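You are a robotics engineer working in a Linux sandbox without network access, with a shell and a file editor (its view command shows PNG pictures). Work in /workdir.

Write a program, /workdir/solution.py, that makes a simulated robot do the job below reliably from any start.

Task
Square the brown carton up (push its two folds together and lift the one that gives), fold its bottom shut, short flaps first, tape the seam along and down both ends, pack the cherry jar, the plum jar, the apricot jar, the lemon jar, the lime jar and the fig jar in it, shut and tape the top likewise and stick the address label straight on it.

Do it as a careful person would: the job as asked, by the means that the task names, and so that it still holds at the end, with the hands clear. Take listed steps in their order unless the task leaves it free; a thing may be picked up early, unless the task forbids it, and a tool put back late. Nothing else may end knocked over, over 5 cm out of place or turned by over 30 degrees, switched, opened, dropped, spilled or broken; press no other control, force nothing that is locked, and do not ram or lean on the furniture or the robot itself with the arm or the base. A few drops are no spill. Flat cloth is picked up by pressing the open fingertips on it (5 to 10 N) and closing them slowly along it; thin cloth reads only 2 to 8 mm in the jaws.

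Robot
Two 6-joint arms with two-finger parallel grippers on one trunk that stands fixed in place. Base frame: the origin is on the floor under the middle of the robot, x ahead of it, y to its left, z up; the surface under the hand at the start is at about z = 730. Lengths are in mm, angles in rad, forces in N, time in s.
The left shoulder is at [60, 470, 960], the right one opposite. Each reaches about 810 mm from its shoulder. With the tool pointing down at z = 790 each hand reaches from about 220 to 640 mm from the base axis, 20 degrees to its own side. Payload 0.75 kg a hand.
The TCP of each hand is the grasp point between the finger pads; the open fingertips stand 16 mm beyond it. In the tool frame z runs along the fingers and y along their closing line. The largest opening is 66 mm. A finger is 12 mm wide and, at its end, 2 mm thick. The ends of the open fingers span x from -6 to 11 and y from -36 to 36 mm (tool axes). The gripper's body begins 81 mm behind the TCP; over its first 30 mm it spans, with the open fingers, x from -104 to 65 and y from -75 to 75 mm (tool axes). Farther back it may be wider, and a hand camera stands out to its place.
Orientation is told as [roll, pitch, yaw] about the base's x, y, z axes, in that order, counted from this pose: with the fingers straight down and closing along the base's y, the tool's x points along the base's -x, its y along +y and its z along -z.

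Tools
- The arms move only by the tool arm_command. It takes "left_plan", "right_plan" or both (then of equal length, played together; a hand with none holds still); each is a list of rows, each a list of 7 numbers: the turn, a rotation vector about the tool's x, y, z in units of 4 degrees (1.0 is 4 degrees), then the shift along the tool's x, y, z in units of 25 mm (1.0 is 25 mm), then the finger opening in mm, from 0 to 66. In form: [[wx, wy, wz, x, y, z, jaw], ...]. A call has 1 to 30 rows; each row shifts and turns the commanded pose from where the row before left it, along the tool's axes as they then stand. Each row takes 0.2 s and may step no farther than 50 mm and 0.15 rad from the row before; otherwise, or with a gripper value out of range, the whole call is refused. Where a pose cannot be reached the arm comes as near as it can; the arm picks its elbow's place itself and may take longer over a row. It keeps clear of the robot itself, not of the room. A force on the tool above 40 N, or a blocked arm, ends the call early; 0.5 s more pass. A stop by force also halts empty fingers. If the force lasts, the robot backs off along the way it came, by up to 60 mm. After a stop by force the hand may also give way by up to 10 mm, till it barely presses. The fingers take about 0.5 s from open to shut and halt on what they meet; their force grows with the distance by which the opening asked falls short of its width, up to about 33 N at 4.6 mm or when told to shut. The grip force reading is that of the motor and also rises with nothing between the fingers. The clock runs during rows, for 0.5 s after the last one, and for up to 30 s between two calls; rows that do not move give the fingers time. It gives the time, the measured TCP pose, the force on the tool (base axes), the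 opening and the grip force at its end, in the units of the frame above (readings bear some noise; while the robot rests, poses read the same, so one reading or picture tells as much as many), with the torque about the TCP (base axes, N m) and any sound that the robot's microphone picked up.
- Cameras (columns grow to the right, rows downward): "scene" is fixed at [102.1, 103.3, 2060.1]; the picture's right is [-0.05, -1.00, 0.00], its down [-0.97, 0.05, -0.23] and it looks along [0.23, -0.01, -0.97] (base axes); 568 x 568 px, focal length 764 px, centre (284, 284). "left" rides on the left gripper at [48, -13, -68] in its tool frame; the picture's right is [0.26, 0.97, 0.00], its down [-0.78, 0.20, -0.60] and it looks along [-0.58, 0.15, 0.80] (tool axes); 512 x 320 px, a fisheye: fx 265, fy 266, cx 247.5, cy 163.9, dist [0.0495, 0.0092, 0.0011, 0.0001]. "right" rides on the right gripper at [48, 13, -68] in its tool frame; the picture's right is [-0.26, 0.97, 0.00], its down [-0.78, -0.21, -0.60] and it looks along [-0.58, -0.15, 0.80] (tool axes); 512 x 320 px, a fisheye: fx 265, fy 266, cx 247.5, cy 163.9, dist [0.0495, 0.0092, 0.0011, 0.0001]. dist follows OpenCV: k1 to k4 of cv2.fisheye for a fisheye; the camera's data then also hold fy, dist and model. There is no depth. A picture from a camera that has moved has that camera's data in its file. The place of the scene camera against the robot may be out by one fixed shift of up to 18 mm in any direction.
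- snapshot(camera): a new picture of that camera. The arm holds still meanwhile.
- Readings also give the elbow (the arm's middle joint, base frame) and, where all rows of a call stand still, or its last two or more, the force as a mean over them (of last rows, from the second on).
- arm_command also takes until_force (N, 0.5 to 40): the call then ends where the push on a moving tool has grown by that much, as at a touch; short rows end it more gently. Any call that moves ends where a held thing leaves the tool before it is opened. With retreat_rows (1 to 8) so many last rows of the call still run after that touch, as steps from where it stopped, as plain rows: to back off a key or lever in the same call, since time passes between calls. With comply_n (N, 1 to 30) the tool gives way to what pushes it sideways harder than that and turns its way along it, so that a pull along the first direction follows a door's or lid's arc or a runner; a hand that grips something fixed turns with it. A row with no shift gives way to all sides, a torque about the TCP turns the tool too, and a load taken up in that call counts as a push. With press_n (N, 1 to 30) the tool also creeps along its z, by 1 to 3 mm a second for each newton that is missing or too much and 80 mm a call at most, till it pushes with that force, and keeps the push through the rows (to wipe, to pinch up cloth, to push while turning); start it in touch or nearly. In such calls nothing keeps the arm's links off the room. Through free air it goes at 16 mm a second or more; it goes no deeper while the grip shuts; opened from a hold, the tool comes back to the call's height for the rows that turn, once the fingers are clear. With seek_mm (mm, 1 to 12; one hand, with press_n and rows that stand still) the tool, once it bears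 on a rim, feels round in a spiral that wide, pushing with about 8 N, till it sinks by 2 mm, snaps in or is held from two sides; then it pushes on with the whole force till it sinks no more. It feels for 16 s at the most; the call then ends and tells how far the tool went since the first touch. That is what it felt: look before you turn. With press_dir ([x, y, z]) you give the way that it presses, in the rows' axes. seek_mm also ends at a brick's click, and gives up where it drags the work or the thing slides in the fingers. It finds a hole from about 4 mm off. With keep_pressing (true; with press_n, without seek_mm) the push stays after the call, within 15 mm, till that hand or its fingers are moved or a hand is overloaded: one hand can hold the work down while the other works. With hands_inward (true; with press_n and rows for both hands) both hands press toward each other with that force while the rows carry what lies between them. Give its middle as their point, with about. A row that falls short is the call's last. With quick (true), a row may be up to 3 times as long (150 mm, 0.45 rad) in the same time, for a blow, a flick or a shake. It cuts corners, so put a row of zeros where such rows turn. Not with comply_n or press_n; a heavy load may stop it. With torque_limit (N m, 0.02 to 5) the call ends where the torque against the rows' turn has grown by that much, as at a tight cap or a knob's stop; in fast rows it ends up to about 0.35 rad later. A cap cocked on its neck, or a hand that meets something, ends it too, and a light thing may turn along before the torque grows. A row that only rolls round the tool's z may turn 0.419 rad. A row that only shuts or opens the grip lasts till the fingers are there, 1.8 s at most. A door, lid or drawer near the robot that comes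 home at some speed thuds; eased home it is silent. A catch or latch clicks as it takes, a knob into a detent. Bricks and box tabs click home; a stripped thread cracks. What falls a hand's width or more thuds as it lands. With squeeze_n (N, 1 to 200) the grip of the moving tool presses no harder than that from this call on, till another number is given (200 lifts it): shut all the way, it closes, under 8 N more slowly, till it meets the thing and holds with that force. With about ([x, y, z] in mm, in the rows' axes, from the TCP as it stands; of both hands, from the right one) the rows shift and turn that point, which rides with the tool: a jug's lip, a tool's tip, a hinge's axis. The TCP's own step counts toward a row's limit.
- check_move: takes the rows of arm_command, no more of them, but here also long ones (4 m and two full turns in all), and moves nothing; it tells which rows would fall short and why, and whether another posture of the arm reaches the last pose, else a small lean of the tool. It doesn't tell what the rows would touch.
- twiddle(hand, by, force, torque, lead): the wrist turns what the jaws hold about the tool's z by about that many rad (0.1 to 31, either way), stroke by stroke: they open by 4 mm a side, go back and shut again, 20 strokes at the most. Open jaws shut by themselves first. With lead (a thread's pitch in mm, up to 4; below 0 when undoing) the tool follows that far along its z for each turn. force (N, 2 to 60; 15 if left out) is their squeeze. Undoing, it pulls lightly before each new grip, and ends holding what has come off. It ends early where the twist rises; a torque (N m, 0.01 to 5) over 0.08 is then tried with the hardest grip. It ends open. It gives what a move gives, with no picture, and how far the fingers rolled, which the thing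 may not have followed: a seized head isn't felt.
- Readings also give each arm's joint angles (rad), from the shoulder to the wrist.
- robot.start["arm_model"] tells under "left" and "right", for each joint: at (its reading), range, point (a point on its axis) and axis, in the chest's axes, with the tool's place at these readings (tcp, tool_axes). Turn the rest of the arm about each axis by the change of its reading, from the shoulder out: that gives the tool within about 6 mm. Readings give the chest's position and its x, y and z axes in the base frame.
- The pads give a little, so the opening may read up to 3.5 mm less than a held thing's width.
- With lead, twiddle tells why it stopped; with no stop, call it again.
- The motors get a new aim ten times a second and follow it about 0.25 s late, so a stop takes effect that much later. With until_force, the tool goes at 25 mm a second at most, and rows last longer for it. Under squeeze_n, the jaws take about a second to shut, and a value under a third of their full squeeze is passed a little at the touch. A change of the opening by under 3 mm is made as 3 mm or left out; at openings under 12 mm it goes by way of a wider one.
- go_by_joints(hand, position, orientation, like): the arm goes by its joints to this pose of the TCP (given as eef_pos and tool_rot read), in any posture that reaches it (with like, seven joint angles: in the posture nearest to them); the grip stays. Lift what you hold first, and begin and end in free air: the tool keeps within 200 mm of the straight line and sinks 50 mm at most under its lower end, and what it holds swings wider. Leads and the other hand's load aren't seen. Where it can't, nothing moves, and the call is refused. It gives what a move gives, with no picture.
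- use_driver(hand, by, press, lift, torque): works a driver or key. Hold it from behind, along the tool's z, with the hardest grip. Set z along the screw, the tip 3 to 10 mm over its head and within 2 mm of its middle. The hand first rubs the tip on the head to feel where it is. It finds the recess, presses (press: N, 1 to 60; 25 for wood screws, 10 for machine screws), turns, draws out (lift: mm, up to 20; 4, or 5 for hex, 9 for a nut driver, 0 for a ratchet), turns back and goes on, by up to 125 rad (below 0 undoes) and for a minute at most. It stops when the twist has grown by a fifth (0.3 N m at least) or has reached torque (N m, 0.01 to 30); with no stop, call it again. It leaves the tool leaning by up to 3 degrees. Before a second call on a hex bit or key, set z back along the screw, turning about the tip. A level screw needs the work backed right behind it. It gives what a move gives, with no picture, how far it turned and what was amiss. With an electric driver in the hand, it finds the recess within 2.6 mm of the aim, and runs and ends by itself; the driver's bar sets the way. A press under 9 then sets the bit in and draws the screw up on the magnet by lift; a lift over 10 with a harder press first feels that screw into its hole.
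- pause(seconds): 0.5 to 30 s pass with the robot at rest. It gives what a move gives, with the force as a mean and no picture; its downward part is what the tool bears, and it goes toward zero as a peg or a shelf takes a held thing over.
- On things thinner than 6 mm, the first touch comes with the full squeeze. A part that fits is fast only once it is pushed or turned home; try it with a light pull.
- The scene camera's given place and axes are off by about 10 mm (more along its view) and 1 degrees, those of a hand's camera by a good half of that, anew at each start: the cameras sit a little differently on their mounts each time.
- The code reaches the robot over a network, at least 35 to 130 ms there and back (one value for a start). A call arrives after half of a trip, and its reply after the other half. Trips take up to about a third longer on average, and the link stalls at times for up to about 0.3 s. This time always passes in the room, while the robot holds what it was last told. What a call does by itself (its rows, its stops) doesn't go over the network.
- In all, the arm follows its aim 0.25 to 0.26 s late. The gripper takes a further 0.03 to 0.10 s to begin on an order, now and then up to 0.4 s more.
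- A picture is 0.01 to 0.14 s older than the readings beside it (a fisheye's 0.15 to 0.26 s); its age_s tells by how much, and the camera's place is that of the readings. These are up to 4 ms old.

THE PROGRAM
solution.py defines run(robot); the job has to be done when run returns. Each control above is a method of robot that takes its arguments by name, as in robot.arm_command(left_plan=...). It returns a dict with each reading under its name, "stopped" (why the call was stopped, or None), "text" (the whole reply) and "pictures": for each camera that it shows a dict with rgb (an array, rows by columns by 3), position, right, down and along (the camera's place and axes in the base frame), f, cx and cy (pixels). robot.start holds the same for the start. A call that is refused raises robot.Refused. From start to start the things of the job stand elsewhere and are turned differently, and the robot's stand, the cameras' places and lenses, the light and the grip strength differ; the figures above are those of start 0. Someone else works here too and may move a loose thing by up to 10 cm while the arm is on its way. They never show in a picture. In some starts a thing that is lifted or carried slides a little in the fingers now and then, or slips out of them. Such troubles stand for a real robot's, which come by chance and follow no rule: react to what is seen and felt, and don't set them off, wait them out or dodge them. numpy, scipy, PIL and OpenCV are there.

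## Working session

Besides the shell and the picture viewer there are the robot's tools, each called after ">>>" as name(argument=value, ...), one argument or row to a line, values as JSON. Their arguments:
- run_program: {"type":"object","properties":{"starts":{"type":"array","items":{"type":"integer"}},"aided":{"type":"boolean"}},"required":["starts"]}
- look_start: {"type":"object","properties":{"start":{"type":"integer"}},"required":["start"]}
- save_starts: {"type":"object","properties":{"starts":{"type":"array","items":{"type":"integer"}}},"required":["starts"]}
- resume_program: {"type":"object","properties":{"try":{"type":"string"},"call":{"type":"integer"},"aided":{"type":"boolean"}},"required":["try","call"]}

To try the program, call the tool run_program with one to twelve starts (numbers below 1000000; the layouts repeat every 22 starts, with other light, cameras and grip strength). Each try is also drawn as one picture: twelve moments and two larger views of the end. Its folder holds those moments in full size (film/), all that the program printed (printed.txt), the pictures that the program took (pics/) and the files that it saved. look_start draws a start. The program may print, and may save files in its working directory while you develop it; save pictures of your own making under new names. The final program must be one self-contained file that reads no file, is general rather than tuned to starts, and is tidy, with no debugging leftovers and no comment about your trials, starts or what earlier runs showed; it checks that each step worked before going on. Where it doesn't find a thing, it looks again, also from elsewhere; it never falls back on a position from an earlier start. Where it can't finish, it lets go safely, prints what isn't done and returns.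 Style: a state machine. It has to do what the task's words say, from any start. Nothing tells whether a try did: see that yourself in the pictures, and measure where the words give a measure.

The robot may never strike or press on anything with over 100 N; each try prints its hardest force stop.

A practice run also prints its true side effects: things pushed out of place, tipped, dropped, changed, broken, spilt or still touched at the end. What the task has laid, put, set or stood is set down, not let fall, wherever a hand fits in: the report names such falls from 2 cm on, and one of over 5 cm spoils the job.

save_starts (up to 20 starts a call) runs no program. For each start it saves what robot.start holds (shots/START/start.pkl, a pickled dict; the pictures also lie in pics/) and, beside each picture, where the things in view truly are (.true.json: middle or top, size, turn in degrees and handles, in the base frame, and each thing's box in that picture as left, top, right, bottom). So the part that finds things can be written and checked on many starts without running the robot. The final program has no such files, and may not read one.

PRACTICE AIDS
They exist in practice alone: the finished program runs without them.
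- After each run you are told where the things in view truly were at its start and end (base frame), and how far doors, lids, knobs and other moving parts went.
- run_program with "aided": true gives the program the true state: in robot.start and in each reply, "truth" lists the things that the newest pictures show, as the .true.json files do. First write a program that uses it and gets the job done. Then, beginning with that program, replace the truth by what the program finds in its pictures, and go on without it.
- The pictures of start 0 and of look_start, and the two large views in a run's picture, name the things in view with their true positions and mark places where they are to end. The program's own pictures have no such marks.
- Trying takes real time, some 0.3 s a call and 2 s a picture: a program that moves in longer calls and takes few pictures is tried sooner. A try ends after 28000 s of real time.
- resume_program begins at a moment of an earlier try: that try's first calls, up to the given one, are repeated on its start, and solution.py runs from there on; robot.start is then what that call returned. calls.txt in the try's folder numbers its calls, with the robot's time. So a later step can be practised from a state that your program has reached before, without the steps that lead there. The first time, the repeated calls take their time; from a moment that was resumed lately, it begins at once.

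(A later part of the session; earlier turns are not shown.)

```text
truly, at the start (base frame, mm): cherry jar middle [359.0, -1.0, 753.0], turned 149.0 degrees; brown carton inside top [431.0, 351.0, 808.0], turned -128.0 degrees; plum jar middle [496.0, -199.0, 753.0], turned 54.0 degrees; apricot jar middle [432.0, -75.0, 753.0], turned -180.0 degrees; lemon jar middle [354.0, -158.0, 753.0], turned -41.0 degrees; lime jar middle [453.0, 20.0, 753.0], turned -69.0 degrees; fig jar middle [531.0, -53.0, 753.0], turned -21.0 degrees; address label middle [640.0, -84.0, 805.0], turned -81.0 degrees; brown carton back wall middle [379.0, 202.0, 741.0], turned to 178.0 degrees (shut 90.0, open 0.0); brown carton right wall middle [360.0, 178.0, 734.0], turned to 2.0 degrees (shut 90.0, open 0.0); brown carton back bottom flap middle [304.0, 260.0, 741.0], turned to 0.0 degrees (shut 90.0, open 0.0); dipstick middle [280.0, -625.0, 770.0], turned -90.0 degrees; brown carton back top flap middle [453.0, 145.0, 741.0], turned to 0.0 degrees (shut 90.0, open 0.0); chives seedling middle [495.0, -690.0, 772.0], turned -90.0 degrees; dipstick block middle [280.0, -625.0, 744.0], turned -90.0 degrees; brown carton front bottom flap middle [396.0, 378.0, 732.0], turned to 0.0 degrees (shut 90.0, open 0.0)
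truly, at the end (base frame, mm): brown carton middle [312.0, 94.0, 787.0], turned 37.0 degrees; address label middle [367.0, 5.0, 845.0], turned -52.0 degrees; growing cup middle [261.0, -329.0, 751.0], turned -174.0 degrees; chives name plate middle [280.0, -385.0, 754.0], turned -90.0 degrees; thyme name plate middle [280.0, -460.0, 754.0], turned -90.0 degrees; growing cup middle [385.0, -285.0, 752.0], turned -90.0 degrees; label rack middle [280.0, -460.0, 738.0], turned -90.0 degrees; brown carton front top flap middle [335.0, 63.0, 843.0], turned to 90.1 degrees (shut 90.0, open 0.0); basil name plate middle [280.0, -535.0, 754.0], turned -90.0 degrees; planter trough middle [396.0, -490.0, 761.0], turned -90.0 degrees; growing cup middle [475.0, -285.0, 752.0], turned -90.0 degrees; brown carton right top flap middle [413.0, 73.0, 839.0], turned to 90.0 degrees (shut 90.0, open 0.0); dipstick middle [280.0, -625.0, 770.0], turned -90.0 degrees; brown carton left top flap middle [303.0, -9.0, 839.0], turned to 90.0 degrees (shut 90.0, open 0.0); brown carton right wall middle [443.0, 96.0, 787.0], turned to 89.8 degrees (shut 90.0, open 0.0); brown carton left wall middle [272.0, -32.0, 787.0], turned to 89.8 degrees (shut 90.0, open 0.0)
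truly, parts that move: brown carton back wall turns from 90 (shut) to 0 (open) degrees: 178 at the start, 45 to 178 on the way, 90.2 at the end; brown carton right wall turns from 90 (shut) to 0 (open) degrees: 2 at the start, 2 to 135 on the way, 89.8 at the end; brown carton back bottom flap turns from 90 (shut) to 0 (open) degrees: 0 at the start, -8.8 to 90.3 on the way, 90 at the end; brown carton back top flap turns from 90 (shut) to 0 (open) degrees: 0 at the start, -84.1 to 90.3 on the way, 90.3 at the end; brown carton front bottom flap turns from 90 (shut) to 0 (open) degrees: 0 at the start, -1.5 to 90.4 on the way, 90 at the end; brown carton left bottom flap turns from 90 (shut) to 0 (open) degrees: 0 at the start, -0.3 to 138.1 on the way, 89.7 at the end; brown carton left top flap turns from 90 (shut) to 0 (open) degrees: 0 at the start, -87.1 to 132.7 on the way, 90 at the end; brown carton left wall turns from 90 (shut) to 0 (open) degrees: 2 at the start, 2 to 135 on the way, 89.8 at the end
pack: the carton has moved
pack: the lemon jar is not to be seen
The carton is packed, taped and labelled.

start 169: the program ran to its end; ended at 1335 s after 838 calls; force stops 0; side effects: none; picture: runs/107_start169/film.png
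truly, at the start (base frame, mm): cherry jar middle [389.0, -121.0, 753.0], turned 2.0 degrees; brown carton inside top [373.0, 298.0, 808.0], turned -126.0 degrees; plum jar middle [480.0, -177.0, 753.0], turned 140.0 degrees; apricot jar middle [559.0, 98.0, 753.0], turned -86.0 degrees; lemon jar middle [285.0, -128.0, 753.0], turned 94.0 degrees; lime jar middle [556.0, 7.0, 753.0], turned -16.0 degrees; fig jar middle [423.0, -25.0, 753.0], turned 179.0 degrees; address label middle [623.0, -150.0, 805.0], turned -105.0 degrees; brown carton back wall middle [324.0, 148.0, 741.0], turned to 178.0 degrees (shut 90.0, open 0.0); brown carton back top flap middle [400.0, 93.0, 741.0], turned to 0.0 degrees (shut 90.0, open 0.0); brown carton right wall middle [306.0, 124.0, 734.0], turned to 2.0 degrees (shut 90.0, open 0.0); brown carton right top flap middle [379.0, 71.0, 734.0], turned to -0.0 degrees (shut 90.0, open 0.0); brown carton left wall middle [431.0, 293.0, 738.0], turned to 2.0 degrees (shut 90.0, open 0.0); brown carton back bottom flap middle [249.0, 204.0, 741.0], turned to 0.0 degrees (shut 90.0, open 0.0); brown carton front top flap middle [489.0, 213.0, 732.0], turned to 0.0 degrees (shut 90.0, open 0.0); brown carton left top flap middle [503.0, 240.0, 738.0], turned to 0.0 degrees (shut 90.0, open 0.0)
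truly, at the end (base frame, mm): brown carton middle [322.0, 96.0, 787.0], turned 40.0 degrees; address label middle [393.0, 9.0, 845.0], turned -52.0 degrees; growing cup middle [295.0, -335.0, 752.0], turned -90.0 degrees; chives name plate middle [280.0, -435.0, 754.0], turned -90.0 degrees; growing cup middle [385.0, -335.0, 752.0], turned -90.0 degrees; brown carton front top flap middle [346.0, 67.0, 843.0], turned to 90.2 degrees (shut 90.0, open 0.0); thyme name plate middle [280.0, -510.0, 754.0], turned -90.0 degrees; growing cup middle [475.0, -335.0, 752.0], turned -90.0 degrees; brown carton right top flap middle [424.0, 81.0, 839.0], turned to 90.0 degrees (shut 90.0, open 0.0); label rack middle [280.0, -510.0, 738.0], turned -90.0 degrees; planter trough middle [396.0, -540.0, 761.0], turned -90.0 degrees; basil name plate middle [280.0, -585.0, 754.0], turned -90.0 degrees; brown carton right wall middle [453.0, 106.0, 787.0], turned to 89.8 degrees (shut 90.0, open 0.0); brown carton left top flap middle [318.0, -7.0, 839.0], turned to 90.0 degrees (shut 90.0, open 0.0); brown carton back top flap middle [396.0, 8.0, 843.0], turned to 90.3 degrees (shut 90.0, open 0.0); brown carton left wall middle [289.0, -31.0, 787.0], turned to 89.8 degrees (shut 90.0, open 0.0)
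truly, parts that move: brown carton back wall turns from 90 (shut) to 0 (open) degrees: 178 at the start, 45 to 178 on the way, 90.2 at the end; brown carton back top flap turns from 90 (shut) to 0 (open) degrees: 0 at the start, -84.6 to 90.3 on the way, 90.3 at the end; brown carton right wall turns from 90 (shut) to 0 (open) degrees: 2 at the start, 2 to 135 on the way, 89.8 at the end; brown carton right top flap turns from 90 (shut) to 0 (open) degrees: -0 at the start, -87.8 to 136.3 on the way, 90 at the end; brown carton left wall turns from 90 (shut) to 0 (open) degrees: 2 at the start, 2 to 135 on the way, 89.8 at the end; brown carton back bottom flap turns from 90 (shut) to 0 (open) degrees: 0 at the start, -10.5 to 90.3 on the way, 90 at the end; brown carton front top flap turns from 90 (shut) to 0 (open) degrees: 0 at the start, -84.7 to 90.4 on the way, 90.2 at the end; brown carton left top flap turns from 90 (shut) to 0 (open) degrees: 0 at the start, -88.2 to 136.4 on the way, 90 at the end
The carton is packed, taped and labelled.

start 170: the program ran to its end; ended at 1362 s after 853 calls; force stops 0; side effects: none; picture: runs/107_start170/film.png
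truly, at the start (base frame, mm): cherry jar middle [262.0, -59.0, 753.0], turned 132.0 degrees; brown carton inside top [384.0, 273.0, 808.0], turned -112.0 degrees; plum jar middle [493.0, -30.0, 753.0], turned 107.0 degrees; apricot jar middle [461.0, -181.0, 753.0], turned -51.0 degrees; lemon jar middle [383.0, -252.0, 753.0], turned 102.0 degrees; lime jar middle [597.0, 31.0, 753.0], turned -106.0 degrees; fig jar middle [366.0, -122.0, 753.0], turned -144.0 degrees; address label middle [580.0, -158.0, 805.0], turned -87.0 degrees; brown carton left wall middle [441.0, 282.0, 738.0], turned to 2.0 degrees (shut 90.0, open 0.0); brown carton back wall middle [375.0, 115.0, 741.0], turned to 178.0 degrees (shut 90.0, open 0.0); brown carton left top flap middle [525.0, 249.0, 738.0], turned to 0.0 degrees (shut 90.0, open 0.0); brown carton front top flap middle [518.0, 220.0, 732.0], turned to 0.0 degrees (shut 90.0, open 0.0); brown carton left bottom flap middle [358.0, 316.0, 738.0], turned to 0.0 degrees (shut 90.0, open 0.0); brown carton front bottom flap middle [343.0, 289.0, 732.0], turned to 0.0 degrees (shut 90.0, open 0.0); brown carton back top flap middle [462.0, 80.0, 741.0], turned to 0.0 degrees (shut 90.0, open 0.0); brown carton back bottom flap middle [288.0, 150.0, 741.0], turned to 0.0 degrees (shut 90.0, open 0.0)
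truly, at the end (base frame, mm): brown carton middle [323.0, 90.0, 787.0], turned 38.0 degrees; address label middle [398.0, 4.0, 845.0], turned -54.0 degrees; growing cup middle [295.0, -335.0, 752.0], turned -90.0 degrees; chives name plate middle [280.0, -435.0, 754.0], turned -90.0 degrees; growing cup middle [385.0, -335.0, 752.0], turned -90.0 degrees; thyme name plate middle [280.0, -510.0, 754.0], turned -90.0 degrees; brown carton front top flap middle [346.0, 60.0, 843.0], turned to 90.2 degrees (shut 90.0, open 0.0); growing cup middle [475.0, -335.0, 752.0], turned -90.0 degrees; label rack middle [280.0, -510.0, 738.0], turned -90.0 degrees; brown carton right top flap middle [425.0, 73.0, 839.0], turned to 90.0 degrees (shut 90.0, open 0.0); planter trough middle [396.0, -540.0, 761.0], turned -90.0 degrees; basil name plate middle [280.0, -585.0, 754.0], turned -90.0 degrees; brown carton left top flap middle [317.0, -12.0, 839.0], turned to 90.0 degrees (shut 90.0, open 0.0); red tape gun middle [463.0, 479.0, 759.0], turned 4.0 degrees; brown carton right wall middle [455.0, 97.0, 787.0], turned to 89.4 degrees (shut 90.0, open 0.0); brown carton left wall middle [287.0, -36.0, 787.0], turned to 89.4 degrees (shut 90.0, open 0.0)
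truly, parts that move: brown carton left wall turns from 90 (shut) to 0 (open) degrees: 2 at the start, 2 to 135 on the way, 89.4 at the end; brown carton back wall turns from 90 (shut) to 0 (open) degrees: 178 at the start, 45 to 178 on the way, 90.6 at the end; brown carton left top flap turns from 90 (shut) to 0 (open) degrees: 0 at the start, -88.6 to 134.1 on the way, 90 at the end; brown carton front top flap turns from 90 (shut) to 0 (open) degrees: 0 at the start, -87.5 to 90.4 on the way, 90.2 at the end; brown carton left bottom flap turns from 90 (shut) to 0 (open) degrees: 0 at the start, 0 to 138 on the way, 89.7 at the end; brown carton front bottom flap turns from 90 (shut) to 0 (open) degrees: 0 at the start, -1.8 to 90.4 on the way, 90 at the end; brown carton back top flap turns from 90 (shut) to 0 (open) degrees: 0 at the start, -84.4 to 90.3 on the way, 90.3 at the end; brown carton back bottom flap turns from 90 (shut) to 0 (open) degrees: 0 at the start, -10.6 to 90.4 on the way, 90 at the end
The carton is packed, taped and labelled.

start 171: the program ran to its end; ended at 1344 s after 830 calls; force stops 0; side effects: none; picture: runs/107_start171/film.png
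truly, at the start (base frame, mm): cherry jar middle [418.0, -88.0, 753.0], turned 130.0 degrees; brown carton inside top [340.0, 272.0, 808.0], turned -110.0 degrees; plum jar middle [543.0, -253.0, 753.0], turned 118.0 degrees; apricot jar middle [280.0, -159.0, 753.0], turned -110.0 degrees; lemon jar middle [325.0, -53.0, 753.0], turned 105.0 degrees; lime jar middle [574.0, 104.0, 753.0], turned 24.0 degrees; fig jar middle [414.0, -245.0, 753.0], turned -93.0 degrees; address label middle [571.0, -32.0, 805.0], turned -90.0 degrees; brown carton back wall middle [335.0, 114.0, 741.0], turned to 178.0 degrees (shut 90.0, open 0.0); brown carton right wall middle [325.0, 85.0, 734.0], turned to 2.0 degrees (shut 90.0, open 0.0); brown carton back bottom flap middle [247.0, 146.0, 741.0], turned to 0.0 degrees (shut 90.0, open 0.0); brown carton back top flap middle [424.0, 82.0, 741.0], turned to 0.0 degrees (shut 90.0, open 0.0); brown carton right bottom flap middle [241.0, 116.0, 734.0], turned to -0.0 degrees (shut 90.0, open 0.0); brown carton right top flap middle [410.0, 55.0, 734.0], turned to -0.0 degrees (shut 90.0, open 0.0); growing cup middle [385.0, -335.0, 752.0], turned -90.0 degrees; label feeder middle [597.0, -32.0, 767.0], turned -90.0 degrees
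truly, at the end (base frame, mm): brown carton middle [317.0, 93.0, 787.0], turned 40.0 degrees; address label middle [385.0, 7.0, 845.0], turned -50.0 degrees; growing cup middle [295.0, -335.0, 752.0], turned -90.0 degrees; chives name plate middle [280.0, -435.0, 754.0], turned -90.0 degrees; growing cup middle [385.0, -335.0, 752.0], turned -90.0 degrees; thyme name plate middle [280.0, -510.0, 754.0], turned -90.0 degrees; brown carton front top flap middle [342.0, 64.0, 843.0], turned to 90.1 degrees (shut 90.0, open 0.0); growing cup middle [475.0, -335.0, 752.0], turned -90.0 degrees; label rack middle [280.0, -510.0, 738.0], turned -90.0 degrees; brown carton right top flap middle [420.0, 79.0, 839.0], turned to 90.0 degrees (shut 90.0, open 0.0); basil name plate middle [280.0, -585.0, 754.0], turned -90.0 degrees; planter trough middle [396.0, -540.0, 761.0], turned -90.0 degrees; brown carton left top flap middle [314.0, -9.0, 839.0], turned to 90.0 degrees (shut 90.0, open 0.0); brown carton right wall middle [449.0, 103.0, 787.0], turned to 89.5 degrees (shut 90.0, open 0.0); brown carton left wall middle [285.0, -34.0, 787.0], turned to 89.5 degrees (shut 90.0, open 0.0); red tape gun middle [488.0, 478.0, 759.0], turned -5.0 degrees
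truly, parts that move: brown carton back wall turns from 90 (shut) to 0 (open) degrees: 178 at the start, 45 to 178 on the way, 90.5 at the end; brown carton right wall turns from 90 (shut) to 0 (open) degrees: 2 at the start, 2 to 135 on the way, 89.5 at the end; brown carton back bottom flap turns from 90 (shut) to 0 (open) degrees: 0 at the start, -9.9 to 90.3 on the way, 90 at the end; brown carton back top flap turns from 90 (shut) to 0 (open) degrees: 0 at the start, -86.2 to 90.3 on the way, 90.3 at the end; brown carton right bottom flap turns from 90 (shut) to 0 (open) degrees: -0 at the start, -0 to 136.6 on the way, 89.7 at the end; brown carton right top flap turns from 90 (shut) to 0 (open) degrees: -0 at the start, -81.6 to 136.4 on the way, 90 at the end; brown carton left bottom flap turns from 90 (shut) to 0 (open) degrees: 0 at the start, 0 to 137.4 on the way, 89.7 at the end; brown carton front bottom flap turns from 90 (shut) to 0 (open) degrees: 0 at the start, -1.3 to 90.4 on the way, 90 at the end
The carton is packed, taped and labelled.

start 172: the program ran to its end; ended at 1310 s after 833 calls; force stops 0; side effects: none; picture: runs/107_start172/film.png
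truly, at the start (base frame, mm): cherry jar middle [584.0, -3.0, 753.0], turned -49.0 degrees; brown carton inside top [330.0, 270.0, 808.0], turned -90.0 degrees; plum jar middle [468.0, -208.0, 753.0], turned 152.0 degrees; apricot jar middle [565.0, 170.0, 753.0], turned 78.0 degrees; lemon jar middle [396.0, -168.0, 753.0], turned 94.0 degrees; lime jar middle [400.0, -88.0, 753.0], turned 53.0 degrees; fig jar middle [252.0, -159.0, 753.0], turned 94.0 degrees; address label middle [610.0, -110.0, 805.0], turned -90.0 degrees; brown carton back wall middle [380.0, 120.0, 741.0], turned to 178.0 degrees (shut 90.0, open 0.0); brown carton left wall middle [380.0, 300.0, 738.0], turned to 2.0 degrees (shut 90.0, open 0.0); brown carton front top flap middle [474.0, 270.0, 732.0], turned to 0.0 degrees (shut 90.0, open 0.0); brown carton back top flap middle [474.0, 120.0, 741.0], turned to 0.0 degrees (shut 90.0, open 0.0); brown carton left top flap middle [470.0, 300.0, 738.0], turned to 0.0 degrees (shut 90.0, open 0.0); brown carton right wall middle [380.0, 90.0, 734.0], turned to 2.0 degrees (shut 90.0, open 0.0); brown carton front bottom flap middle [286.0, 270.0, 732.0], turned to 0.0 degrees (shut 90.0, open 0.0); brown carton back bottom flap middle [286.0, 120.0, 741.0], turned to 0.0 degrees (shut 90.0, open 0.0)
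truly, at the end (base frame, mm): brown carton middle [312.0, 101.0, 787.0], turned 38.0 degrees; address label middle [377.0, 12.0, 845.0], turned -53.0 degrees; growing cup middle [295.0, -335.0, 752.0], turned -90.0 degrees; chives name plate middle [280.0, -435.0, 754.0], turned -90.0 degrees; growing cup middle [385.0, -335.0, 752.0], turned -90.0 degrees; thyme name plate middle [280.0, -510.0, 754.0], turned -90.0 degrees; brown carton front top flap middle [336.0, 71.0, 843.0], turned to 90.2 degrees (shut 90.0, open 0.0); growing cup middle [475.0, -335.0, 752.0], turned -90.0 degrees; label rack middle [280.0, -510.0, 738.0], turned -90.0 degrees; brown carton right top flap middle [414.0, 84.0, 839.0], turned to 90.0 degrees (shut 90.0, open 0.0); red tape gun middle [428.0, 501.0, 759.0], turned 9.0 degrees; planter trough middle [396.0, -540.0, 761.0], turned -90.0 degrees; basil name plate middle [280.0, -585.0, 754.0], turned -90.0 degrees; brown carton right wall middle [444.0, 107.0, 787.0], turned to 89.8 degrees (shut 90.0, open 0.0); brown carton left top flap middle [306.0, -2.0, 839.0], turned to 90.0 degrees (shut 90.0, open 0.0); brown carton back top flap middle [384.0, 11.0, 843.0], turned to 90.3 degrees (shut 90.0, open 0.0)
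truly, parts that move: brown carton back wall turns from 90 (shut) to 0 (open) degrees: 178 at the start, 45 to 178 on the way, 90.2 at the end; brown carton left wall turns from 90 (shut) to 0 (open) degrees: 2 at the start, 2 to 135 on the way, 89.8 at the end; brown carton front top flap turns from 90 (shut) to 0 (open) degrees: 0 at the start, -85.2 to 90.4 on the way, 90.2 at the end; brown carton back top flap turns from 90 (shut) to 0 (open) degrees: 0 at the start, -82.3 to 90.3 on the way, 90.3 at the end; brown carton left top flap turns from 90 (shut) to 0 (open) degrees: 0 at the start, -89.1 to 136.3 on the way, 90 at the end; brown carton right wall turns from 90 (shut) to 0 (open) degrees: 2 at the start, 2 to 135 on the way, 89.8 at the end; brown carton front bottom flap turns from 90 (shut) to 0 (open) degrees: 0 at the start, -2.8 to 90.4 on the way, 90 at the end; brown carton back bottom flap turns from 90 (shut) to 0 (open) degrees: 0 at the start, -9.2 to 90.3 on the way, 90 at the end
The carton is packed, taped and labelled.

start 173: the program ran to its end; ended at 1310 s after 861 calls; force stops 0; side effects: none; picture: runs/107_start173/film.png
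truly, at the start (base frame, mm): cherry jar middle [300.0, -108.0, 753.0], turned 153.0 degrees; brown carton inside top [330.0, 270.0, 808.0], turned -90.0 degrees; plum jar middle [393.0, -59.0, 753.0], turned -167.0 degrees; apricot jar middle [550.0, 119.0, 753.0], turned 85.0 degrees; lemon jar middle [487.0, -130.0, 753.0], turned -70.0 degrees; lime jar middle [436.0, -221.0, 753.0], turned 150.0 degrees; fig jar middle [579.0, 29.0, 753.0], turned 177.0 degrees; address label middle [610.0, -110.0, 805.0], turned -90.0 degrees; brown carton back bottom flap middle [286.0, 120.0, 741.0], turned to 0.0 degrees (shut 90.0, open 0.0); brown carton back wall middle [380.0, 120.0, 741.0], turned to 178.0 degrees (shut 90.0, open 0.0); brown carton right bottom flap middle [290.0, 90.0, 734.0], turned to -0.0 degrees (shut 90.0, open 0.0); brown carton front bottom flap middle [286.0, 270.0, 732.0], turned to 0.0 degrees (shut 90.0, open 0.0); brown carton left bottom flap middle [290.0, 300.0, 738.0], turned to 0.0 degrees (shut 90.0, open 0.0); brown carton left wall middle [380.0, 300.0, 738.0], turned to 2.0 degrees (shut 90.0, open 0.0); brown carton back top flap middle [474.0, 120.0, 741.0], turned to 0.0 degrees (shut 90.0, open 0.0); brown carton front top flap middle [474.0, 270.0, 732.0], turned to 0.0 degrees (shut 90.0, open 0.0)
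truly, at the end (base frame, mm): brown carton middle [317.0, 100.0, 787.0], turned 41.0 degrees; address label middle [393.0, 13.0, 845.0], turned -50.0 degrees; growing cup middle [295.0, -335.0, 752.0], turned -90.0 degrees; chives name plate middle [280.0, -435.0, 754.0], turned -90.0 degrees; growing cup middle [385.0, -335.0, 752.0], turned -90.0 degrees; thyme name plate middle [280.0, -510.0, 754.0], turned -90.0 degrees; brown carton front top flap middle [342.0, 71.0, 843.0], turned to 90.1 degrees (shut 90.0, open 0.0); brown carton right top flap middle [420.0, 87.0, 839.0], turned to 90.0 degrees (shut 90.0, open 0.0); growing cup middle [475.0, -335.0, 752.0], turned -90.0 degrees; label rack middle [280.0, -510.0, 738.0], turned -90.0 degrees; red tape gun middle [425.0, 493.0, 759.0], turned 10.0 degrees; basil name plate middle [280.0, -585.0, 754.0], turned -90.0 degrees; planter trough middle [396.0, -540.0, 761.0], turned -90.0 degrees; brown carton right wall middle [449.0, 112.0, 787.0], turned to 89.7 degrees (shut 90.0, open 0.0); brown carton left top flap middle [316.0, -3.0, 839.0], turned to 90.0 degrees (shut 90.0, open 0.0); brown carton back top flap middle [393.0, 13.0, 843.0], turned to 90.3 degrees (shut 90.0, open 0.0)
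truly, parts that move: brown carton back bottom flap turns from 90 (shut) to 0 (open) degrees: 0 at the start, -10.9 to 90.3 on the way, 90 at the end; brown carton back wall turns from 90 (shut) to 0 (open) degrees: 178 at the start, 45 to 178 on the way, 90.3 at the end; brown carton right bottom flap turns from 90 (shut) to 0 (open) degrees: -0 at the start, -1.6 to 136.7 on the way, 89.7 at the end; brown carton front bottom flap turns from 90 (shut) to 0 (open) degrees: 0 at the start, -1.5 to 90.3 on the way, 90 at the end; brown carton left bottom flap turns from 90 (shut) to 0 (open) degrees: 0 at the start, -0.5 to 137 on the way, 89.7 at the end; brown carton left wall turns from 90 (shut) to 0 (open) degrees: 2 at the start, 2 to 135 on the way, 89.7 at the end; brown carton back top flap turns from 90 (shut) to 0 (open) degrees: 0 at the start, -87.8 to 90.3 on the way, 90.3 at the end; brown carton front top flap turns from 90 (shut) to 0 (open) degrees: 0 at the start, -85.5 to 90.3 on the way, 90.1 at the end
The carton is packed, taped and labelled.

start 174: the program ran to its end; ended at 1525 s after 967 calls; force stops 0; side effects: none; picture: runs/107_start174/film.png
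truly, at the start (base frame, mm): cherry jar middle [564.0, 21.0, 753.0], turned 46.0 degrees; brown carton inside top [330.0, 270.0, 808.0], turned -90.0 degrees; plum jar middle [357.0, -172.0, 753.0], turned 70.0 degrees; apricot jar middle [513.0, -232.0, 753.0], turned 7.0 degrees; lemon jar middle [426.0, -59.0, 753.0], turned -49.0 degrees; lime jar middle [589.0, 105.0, 753.0], turned -149.0 degrees; fig jar middle [326.0, -69.0, 753.0], turned 108.0 degrees; address label middle [610.0, -110.0, 805.0], turned -90.0 degrees; brown carton back wall middle [380.0, 120.0, 741.0], turned to 178.0 degrees (shut 90.0, open 0.0); brown carton back top flap middle [474.0, 120.0, 741.0], turned to 0.0 degrees (shut 90.0, open 0.0); brown carton back bottom flap middle [286.0, 120.0, 741.0], turned to 0.0 degrees (shut 90.0, open 0.0); brown carton left wall middle [380.0, 300.0, 738.0], turned to 2.0 degrees (shut 90.0, open 0.0); brown carton right bottom flap middle [290.0, 90.0, 734.0], turned to -0.0 degrees (shut 90.0, open 0.0); brown carton front top flap middle [474.0, 270.0, 732.0], turned to 0.0 degrees (shut 90.0, open 0.0); brown carton left top flap middle [470.0, 300.0, 738.0], turned to 0.0 degrees (shut 90.0, open 0.0); brown carton front bottom flap middle [286.0, 270.0, 732.0], turned to 0.0 degrees (shut 90.0, open 0.0)
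truly, at the end (base frame, mm): brown carton middle [321.0, 88.0, 787.0], turned 36.0 degrees; address label middle [388.0, -9.0, 845.0], turned -55.0 degrees; growing cup middle [295.0, -335.0, 752.0], turned -90.0 degrees; chives name plate middle [280.0, -435.0, 754.0], turned -90.0 degrees; growing cup middle [385.0, -335.0, 752.0], turned -90.0 degrees; thyme name plate middle [280.0, -510.0, 754.0], turned -90.0 degrees; brown carton front top flap middle [343.0, 57.0, 843.0], turned to 90.1 degrees (shut 90.0, open 0.0); label rack middle [280.0, -510.0, 738.0], turned -90.0 degrees; growing cup middle [475.0, -335.0, 752.0], turned -90.0 degrees; brown carton right top flap middle [421.0, 65.0, 839.0], turned to 90.0 degrees (shut 90.0, open 0.0); red tape gun middle [424.0, 492.0, 759.0], turned 8.0 degrees; basil name plate middle [280.0, -585.0, 754.0], turned -90.0 degrees; planter trough middle [396.0, -540.0, 761.0], turned -90.0 degrees; brown carton left top flap middle [310.0, -15.0, 839.0], turned to 90.0 degrees (shut 90.0, open 0.0); brown carton right wall middle [453.0, 87.0, 787.0], turned to 89.7 degrees (shut 90.0, open 0.0); brown carton left wall middle [279.0, -37.0, 787.0], turned to 89.7 degrees (shut 90.0, open 0.0)
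truly, parts that move: brown carton back wall turns from 90 (shut) to 0 (open) degrees: 178 at the start, 45 to 178 on the way, 90.3 at the end; brown carton back top flap turns from 90 (shut) to 0 (open) degrees: 0 at the start, -86.5 to 90.4 on the way, 90.3 at the end; brown carton back bottom flap turns from 90 (shut) to 0 (open) degrees: 0 at the start, -8.5 to 90.3 on the way, 90 at the end; brown carton left wall turns from 90 (shut) to 0 (open) degrees: 2 at the start, 2 to 135 on the way, 89.7 at the end; brown carton right bottom flap turns from 90 (shut) to 0 (open) degrees: -0 at the start, -0.8 to 136.7 on the way, 89.7 at the end; brown carton front top flap turns from 90 (shut) to 0 (open) degrees: 0 at the start, -79.8 to 90.4 on the way, 90.1 at the end; brown carton left top flap turns from 90 (shut) to 0 (open) degrees: 0 at the start, -88.5 to 136.3 on the way, 90 at the end; brown carton front bottom flap turns from 90 (shut) to 0 (open) degrees: 0 at the start, -2.4 to 90.3 on the way, 90 at the end
pack: a move was cut short: stopped in row 6 (right hand): the held thing left the tool; the commanded pose is now the measured one
aim_gun: a move was cut short: stopped in row 4 (left hand): the held thing left the tool; the commanded pose is now the measured one
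The carton is packed, taped and labelled.

start 175: the program ran to its end; ended at 1607 s after 997 calls; force stops 0; side effects: none; picture: runs/107_start175/film.png
truly, at the start (base frame, mm): cherry jar middle [667.0, 265.0, 753.0], turned 72.0 degrees; brown carton inside top [401.0, 392.0, 808.0], turned -74.0 degrees; plum jar middle [319.0, -48.0, 753.0], turned -109.0 degrees; apricot jar middle [450.0, 71.0, 753.0], turned -41.0 degrees; lemon jar middle [429.0, -90.0, 753.0], turned -21.0 degrees; lime jar middle [531.0, 67.0, 753.0], turned -178.0 degrees; fig jar middle [526.0, -95.0, 753.0], turned 76.0 degrees; address label middle [639.0, 68.0, 805.0], turned -109.0 degrees; growing cup middle [345.0, -185.0, 752.0], turned -90.0 degrees; growing cup middle [435.0, -185.0, 752.0], turned -90.0 degrees; brown carton back bottom flap middle [399.0, 236.0, 741.0], turned to 0.0 degrees (shut 90.0, open 0.0); brown carton back wall middle [489.0, 261.0, 741.0], turned to 178.0 degrees (shut 90.0, open 0.0); brown carton front bottom flap middle [359.0, 380.0, 732.0], turned to 0.0 degrees (shut 90.0, open 0.0); brown carton right bottom flap middle [411.0, 208.0, 734.0], turned to -0.0 degrees (shut 90.0, open 0.0); brown carton left bottom flap middle [354.0, 411.0, 738.0], turned to 0.0 degrees (shut 90.0, open 0.0); brown carton right wall middle [497.0, 232.0, 734.0], turned to 2.0 degrees (shut 90.0, open 0.0)
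truly, at the end (base frame, mm): brown carton middle [318.0, 100.0, 787.0], turned 36.0 degrees; address label middle [379.0, 11.0, 845.0], turned -54.0 degrees; thyme name plate middle [330.0, -360.0, 754.0], turned -90.0 degrees; chives name plate middle [330.0, -285.0, 754.0], turned -90.0 degrees; basil name plate middle [330.0, -435.0, 754.0], turned -90.0 degrees; label rack middle [330.0, -360.0, 738.0], turned -90.0 degrees; dipstick middle [330.0, -525.0, 770.0], turned -90.0 degrees; brown carton front top flap middle [340.0, 69.0, 843.0], turned to 90.1 degrees (shut 90.0, open 0.0); growing cup middle [345.0, -185.0, 752.0], turned -90.0 degrees; planter trough middle [446.0, -390.0, 761.0], turned -90.0 degrees; brown carton right top flap middle [419.0, 78.0, 839.0], turned to 90.0 degrees (shut 90.0, open 0.0); dipstick block middle [330.0, -525.0, 744.0], turned -90.0 degrees; growing cup middle [435.0, -185.0, 752.0], turned -90.0 degrees; brown carton right wall middle [450.0, 100.0, 787.0], turned to 89.8 degrees (shut 90.0, open 0.0); brown carton left top flap middle [308.0, -2.0, 839.0], turned to 90.0 degrees (shut 90.0, open 0.0); brown carton back top flap middle [386.0, 7.0, 843.0], turned to 90.3 degrees (shut 90.0, open 0.0)
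truly, parts that move: brown carton back bottom flap turns from 90 (shut) to 0 (open) degrees: 0 at the start, -9.5 to 90.3 on the way, 90 at the end; brown carton back wall turns from 90 (shut) to 0 (open) degrees: 178 at the start, 45 to 178 on the way, 90.2 at the end; brown carton front bottom flap turns from 90 (shut) to 0 (open) degrees: 0 at the start, -1.5 to 90.4 on the way, 90 at the end; brown carton right bottom flap turns from 90 (shut) to 0 (open) degrees: -0 at the start, -0 to 137.5 on the way, 89.7 at the end; brown carton left bottom flap turns from 90 (shut) to 0 (open) degrees: 0 at the start, 0 to 138.5 on the way, 89.7 at the end; brown carton right wall turns from 90 (shut) to 0 (open) degrees: 2 at the start, 2 to 135 on the way, 89.8 at the end; brown carton left wall turns from 90 (shut) to 0 (open) degrees: 2 at the start, 2 to 135 on the way, 89.8 at the end; brown carton back top flap turns from 90 (shut) to 0 (open) degrees: 0 at the start, -86.2 to 90.3 on the way, 90.3 at the end
pack: the apricot jar is not in the hand
The carton is packed, taped and labelled.

start 176: the program ran to its end; ended at 1483 s after 973 calls; force stops 0; side effects: none; picture: runs/107_start176/film.png
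truly, at the start (base frame, mm): cherry jar middle [352.0, -91.0, 753.0], turned 42.0 degrees; brown carton inside top [357.0, 255.0, 808.0], turned -90.0 degrees; plum jar middle [296.0, -181.0, 753.0], turned 144.0 degrees; apricot jar middle [512.0, -121.0, 753.0], turned -179.0 degrees; lemon jar middle [577.0, 97.0, 753.0], turned -28.0 degrees; lime jar middle [504.0, -38.0, 753.0], turned -81.0 degrees; fig jar middle [438.0, -191.0, 753.0], turned 176.0 degrees; address label middle [624.0, -114.0, 805.0], turned -76.0 degrees; brown carton back bottom flap middle [312.0, 105.0, 741.0], turned to 0.0 degrees (shut 90.0, open 0.0); brown carton right bottom flap middle [316.0, 75.0, 734.0], turned to -0.0 degrees (shut 90.0, open 0.0); brown carton back wall middle [406.0, 105.0, 741.0], turned to 178.0 degrees (shut 90.0, open 0.0); brown carton right wall middle [406.0, 75.0, 734.0], turned to 2.0 degrees (shut 90.0, open 0.0); brown carton front bottom flap middle [313.0, 255.0, 732.0], turned to 0.0 degrees (shut 90.0, open 0.0); brown carton left bottom flap middle [317.0, 285.0, 738.0], turned to 0.0 degrees (shut 90.0, open 0.0); growing cup middle [295.0, -335.0, 752.0], turned -90.0 degrees; brown carton left wall middle [407.0, 285.0, 738.0], turned to 2.0 degrees (shut 90.0, open 0.0)
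truly, at the end (base frame, mm): brown carton middle [314.0, 98.0, 787.0], turned 35.0 degrees; address label middle [379.0, 2.0, 845.0], turned -55.0 degrees; growing cup middle [295.0, -335.0, 752.0], turned -90.0 degrees; chives name plate middle [280.0, -435.0, 754.0], turned -90.0 degrees; growing cup middle [385.0, -335.0, 752.0], turned -90.0 degrees; thyme name plate middle [280.0, -510.0, 754.0], turned -90.0 degrees; brown carton front top flap middle [336.0, 66.0, 843.0], turned to 90.1 degrees (shut 90.0, open 0.0); label rack middle [280.0, -510.0, 738.0], turned -90.0 degrees; growing cup middle [475.0, -335.0, 752.0], turned -90.0 degrees; brown carton right top flap middle [415.0, 75.0, 839.0], turned to 90.0 degrees (shut 90.0, open 0.0); basil name plate middle [280.0, -585.0, 754.0], turned -90.0 degrees; planter trough middle [396.0, -540.0, 761.0], turned -90.0 degrees; red tape gun middle [432.0, 502.0, 759.0], turned -9.0 degrees; brown carton right wall middle [446.0, 97.0, 787.0], turned to 89.7 degrees (shut 90.0, open 0.0); brown carton left top flap middle [302.0, -5.0, 839.0], turned to 90.0 degrees (shut 90.0, open 0.0); brown carton back top flap middle [381.0, 4.0, 843.0], turned to 90.3 degrees (shut 90.0, open 0.0)
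truly, parts that move: brown carton back bottom flap turns from 90 (shut) to 0 (open) degrees: 0 at the start, -9.6 to 90.3 on the way, 90 at the end; brown carton right bottom flap turns from 90 (shut) to 0 (open) degrees: -0 at the start, -0.3 to 136.7 on the way, 89.7 at the end; brown carton back wall turns from 90 (shut) to 0 (open) degrees: 178 at the start, 45 to 178 on the way, 90.3 at the end; brown carton right wall turns from 90 (shut) to 0 (open) degrees: 2 at the start, 2 to 135 on the way, 89.7 at the end; brown carton front bottom flap turns from 90 (shut) to 0 (open) degrees: 0 at the start, -2.6 to 90.4 on the way, 90 at the end; brown carton left bottom flap turns from 90 (shut) to 0 (open) degrees: 0 at the start, 0 to 137.6 on the way, 89.7 at the end; brown carton left wall turns from 90 (shut) to 0 (open) degrees: 2 at the start, 2 to 135 on the way, 89.7 at the end; brown carton left top flap turns from 90 (shut) to 0 (open) degrees: 0 at the start, -89.7 to 134 on the way, 90 at the end
square: the carton does not give
pack: the plum jar is not in the hand
The carton is packed, taped and labelled.
```

```bash
cd /workdir; cmp solution.py /tmp/final_107.py && echo same; for s in 165 166 167 168 169 170 171 172 173 174 175 176; do echo "== $s"; cat runs/107_start$s/printed.txt; done; ls runs/107_start168 runs/107_start168/film; ls runs/107_start168/pics | wc -l
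```

```text
same
== 165
return_gun: the tape gun has slipped out of the hand
The carton is packed, taped and labelled.
== 166
The carton is packed, taped and labelled.
== 167
slide: a move was cut short: stopped in row 3 (left hand): the force on the tool passed its limit at 42 N (the readings are from after the stop); the commanded pose is now the measured one
The carton is packed, taped and labelled.
== 168
pack: the carton has moved
pack: the lemon jar is not to be seen
The carton is packed, taped and labelled.
== 169
The carton is packed, taped and labelled.
== 170
The carton is packed, taped and labelled.
== 171
The carton is packed, taped and labelled.
== 172
The carton is packed, taped and labelled.
== 173
The carton is packed, taped and labelled.
== 174
pack: a move was cut short: stopped in row 6 (right hand): the held thing left the tool; the commanded pose is now the measured one
aim_gun: a move was cut short: stopped in row 4 (left hand): the held thing left the tool; the commanded pose is now the measured one
The carton is packed, taped and labelled.
== 175
pack: the apricot jar is not in the hand
The carton is packed, taped and labelled.
== 176
square: the carton does not give
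pack: the plum jar is not in the hand
The carton is packed, taped and labelled.
runs/107_start168:
calls.txt
film
film.png
pics
printed.txt
solution.py

runs/107_start168/film:
00_0s.png
01_107s.png
02_252s.png
03_474s.png
04_681s.png
05_880s.png
06_954s.png
07_1097s.png
08_1195s.png
09_1400s.png
10_1503s.png
11_1603s.png
368
```

View /workdir/runs/107_start168/film.png

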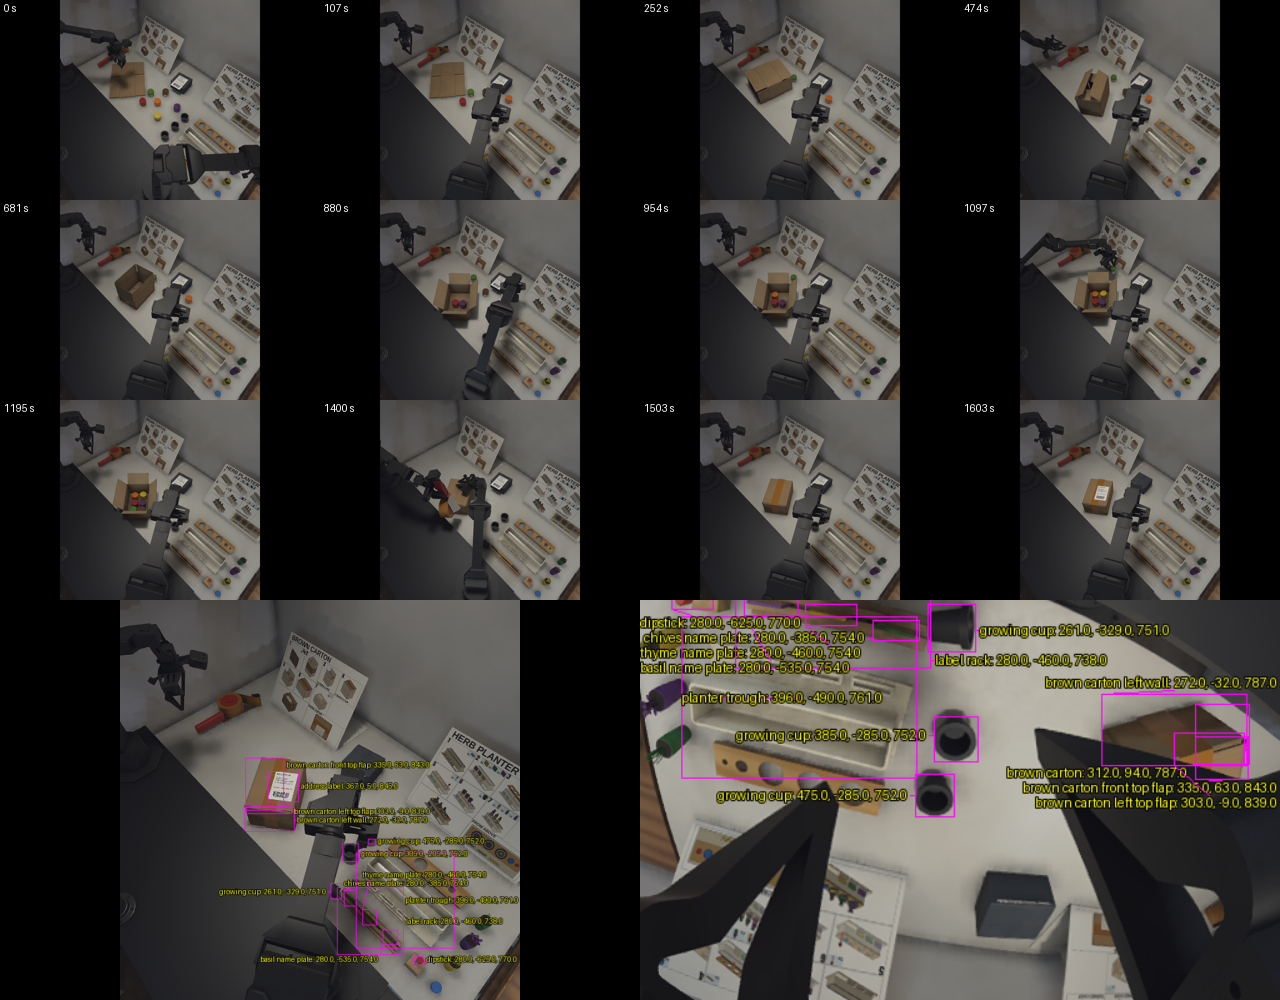

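```bash
cd /workdir; d=runs/107_start168; ls $d/pics | grep png | tr '\n' ' ' | fold -w 200; echo; sed -n 1,5p $d/calls.txt | cut -c1-250
```

```text
000_left.png 000_right.png 000_scene.png 003_scene.png 007_left.png 008_right.png 009_scene.png 012_left.png 013_right.png 014_scene.png 017_left.png 018_right.png 019_scene.png 023_left.png 024_right
.png 025_scene.png 029_left.png 030_right.png 031_scene.png 036_left.png 037_right.png 039_scene.png 040_scene.png 048_right.png 066_scene.png 073_right.png 094_scene.png 1010_left.png 1011_right.png 
1013_scene.png 1014_scene.png 1017_left.png 1018_right.png 102_right.png 1036_scene.png 1076_left.png 1077_right.png 1079_scene.png 118_scene.png 124_left.png 141_scene.png 153_left.png 154_right.png 
156_scene.png 168_left.png 169_right.png 171_scene.png 203_left.png 204_right.png 206_scene.png 220_left.png 221_right.png 223_scene.png 236_left.png 237_right.png 239_scene.png 252_left.png 253_right
.png 255_scene.png 268_left.png 269_right.png 271_scene.png 295_left.png 296_right.png 298_scene.png 311_left.png 312_right.png 314_scene.png 323_left.png 324_right.png 326_scene.png 327_scene.png 333
_left.png 347_left.png 355_left.png 363_scene.png 367_left.png 379_left.png 399_left.png 425_left.png 426_right.png 428_scene.png 462_left.png 463_right.png 465_scene.png 477_left.png 478_right.png 48
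0_scene.png 492_left.png 493_right.png 495_scene.png 508_left.png 509_right.png 511_scene.png 518_right.png 522_scene.png 540_left.png 541_right.png 543_scene.png 550_right.png 554_scene.png 567_left.
png 568_right.png 570_scene.png 577_right.png 581_scene.png 593_left.png 594_right.png 596_scene.png 603_right.png 607_scene.png 619_left.png 620_right.png 622_scene.png 629_right.png 632_left.png 633
_right.png 637_left.png 638_right.png 641_left.png 642_right.png 645_left.png 646_right.png 649_left.png 650_right.png 653_left.png 654_right.png 656_scene.png 662_left.png 663_right.png 665_scene.png
 668_left.png 669_right.png 671_scene.png 674_right.png 693_left.png 694_right.png 696_scene.png 699_left.png 700_right.png 702_scene.png 705_right.png 724_left.png 725_right.png 727_scene.png 733_rig
ht.png 737_scene.png 752_left.png 753_right.png 755_scene.png 762_left.png 766_scene.png 780_left.png 781_right.png 783_scene.png 790_right.png 805_left.png 806_right.png 808_scene.png 815_right.png 8
19_scene.png 834_left.png 835_right.png 837_scene.png 849_left.png 850_right.png 852_scene.png 864_left.png 865_right.png 867_scene.png 899_left.png 900_right.png 902_scene.png 914_left.png 915_right.
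png 917_scene.png 918_scene.png 924_left.png 939_left.png 946_left.png 952_scene.png 956_left.png 970_left.png 986_left.png 
1 1.3 s go_by_joints
2 3.4 s go_by_joints
3 3.5 s snapshot
4 8.0 s arm_command
5 9.1 s pause
```

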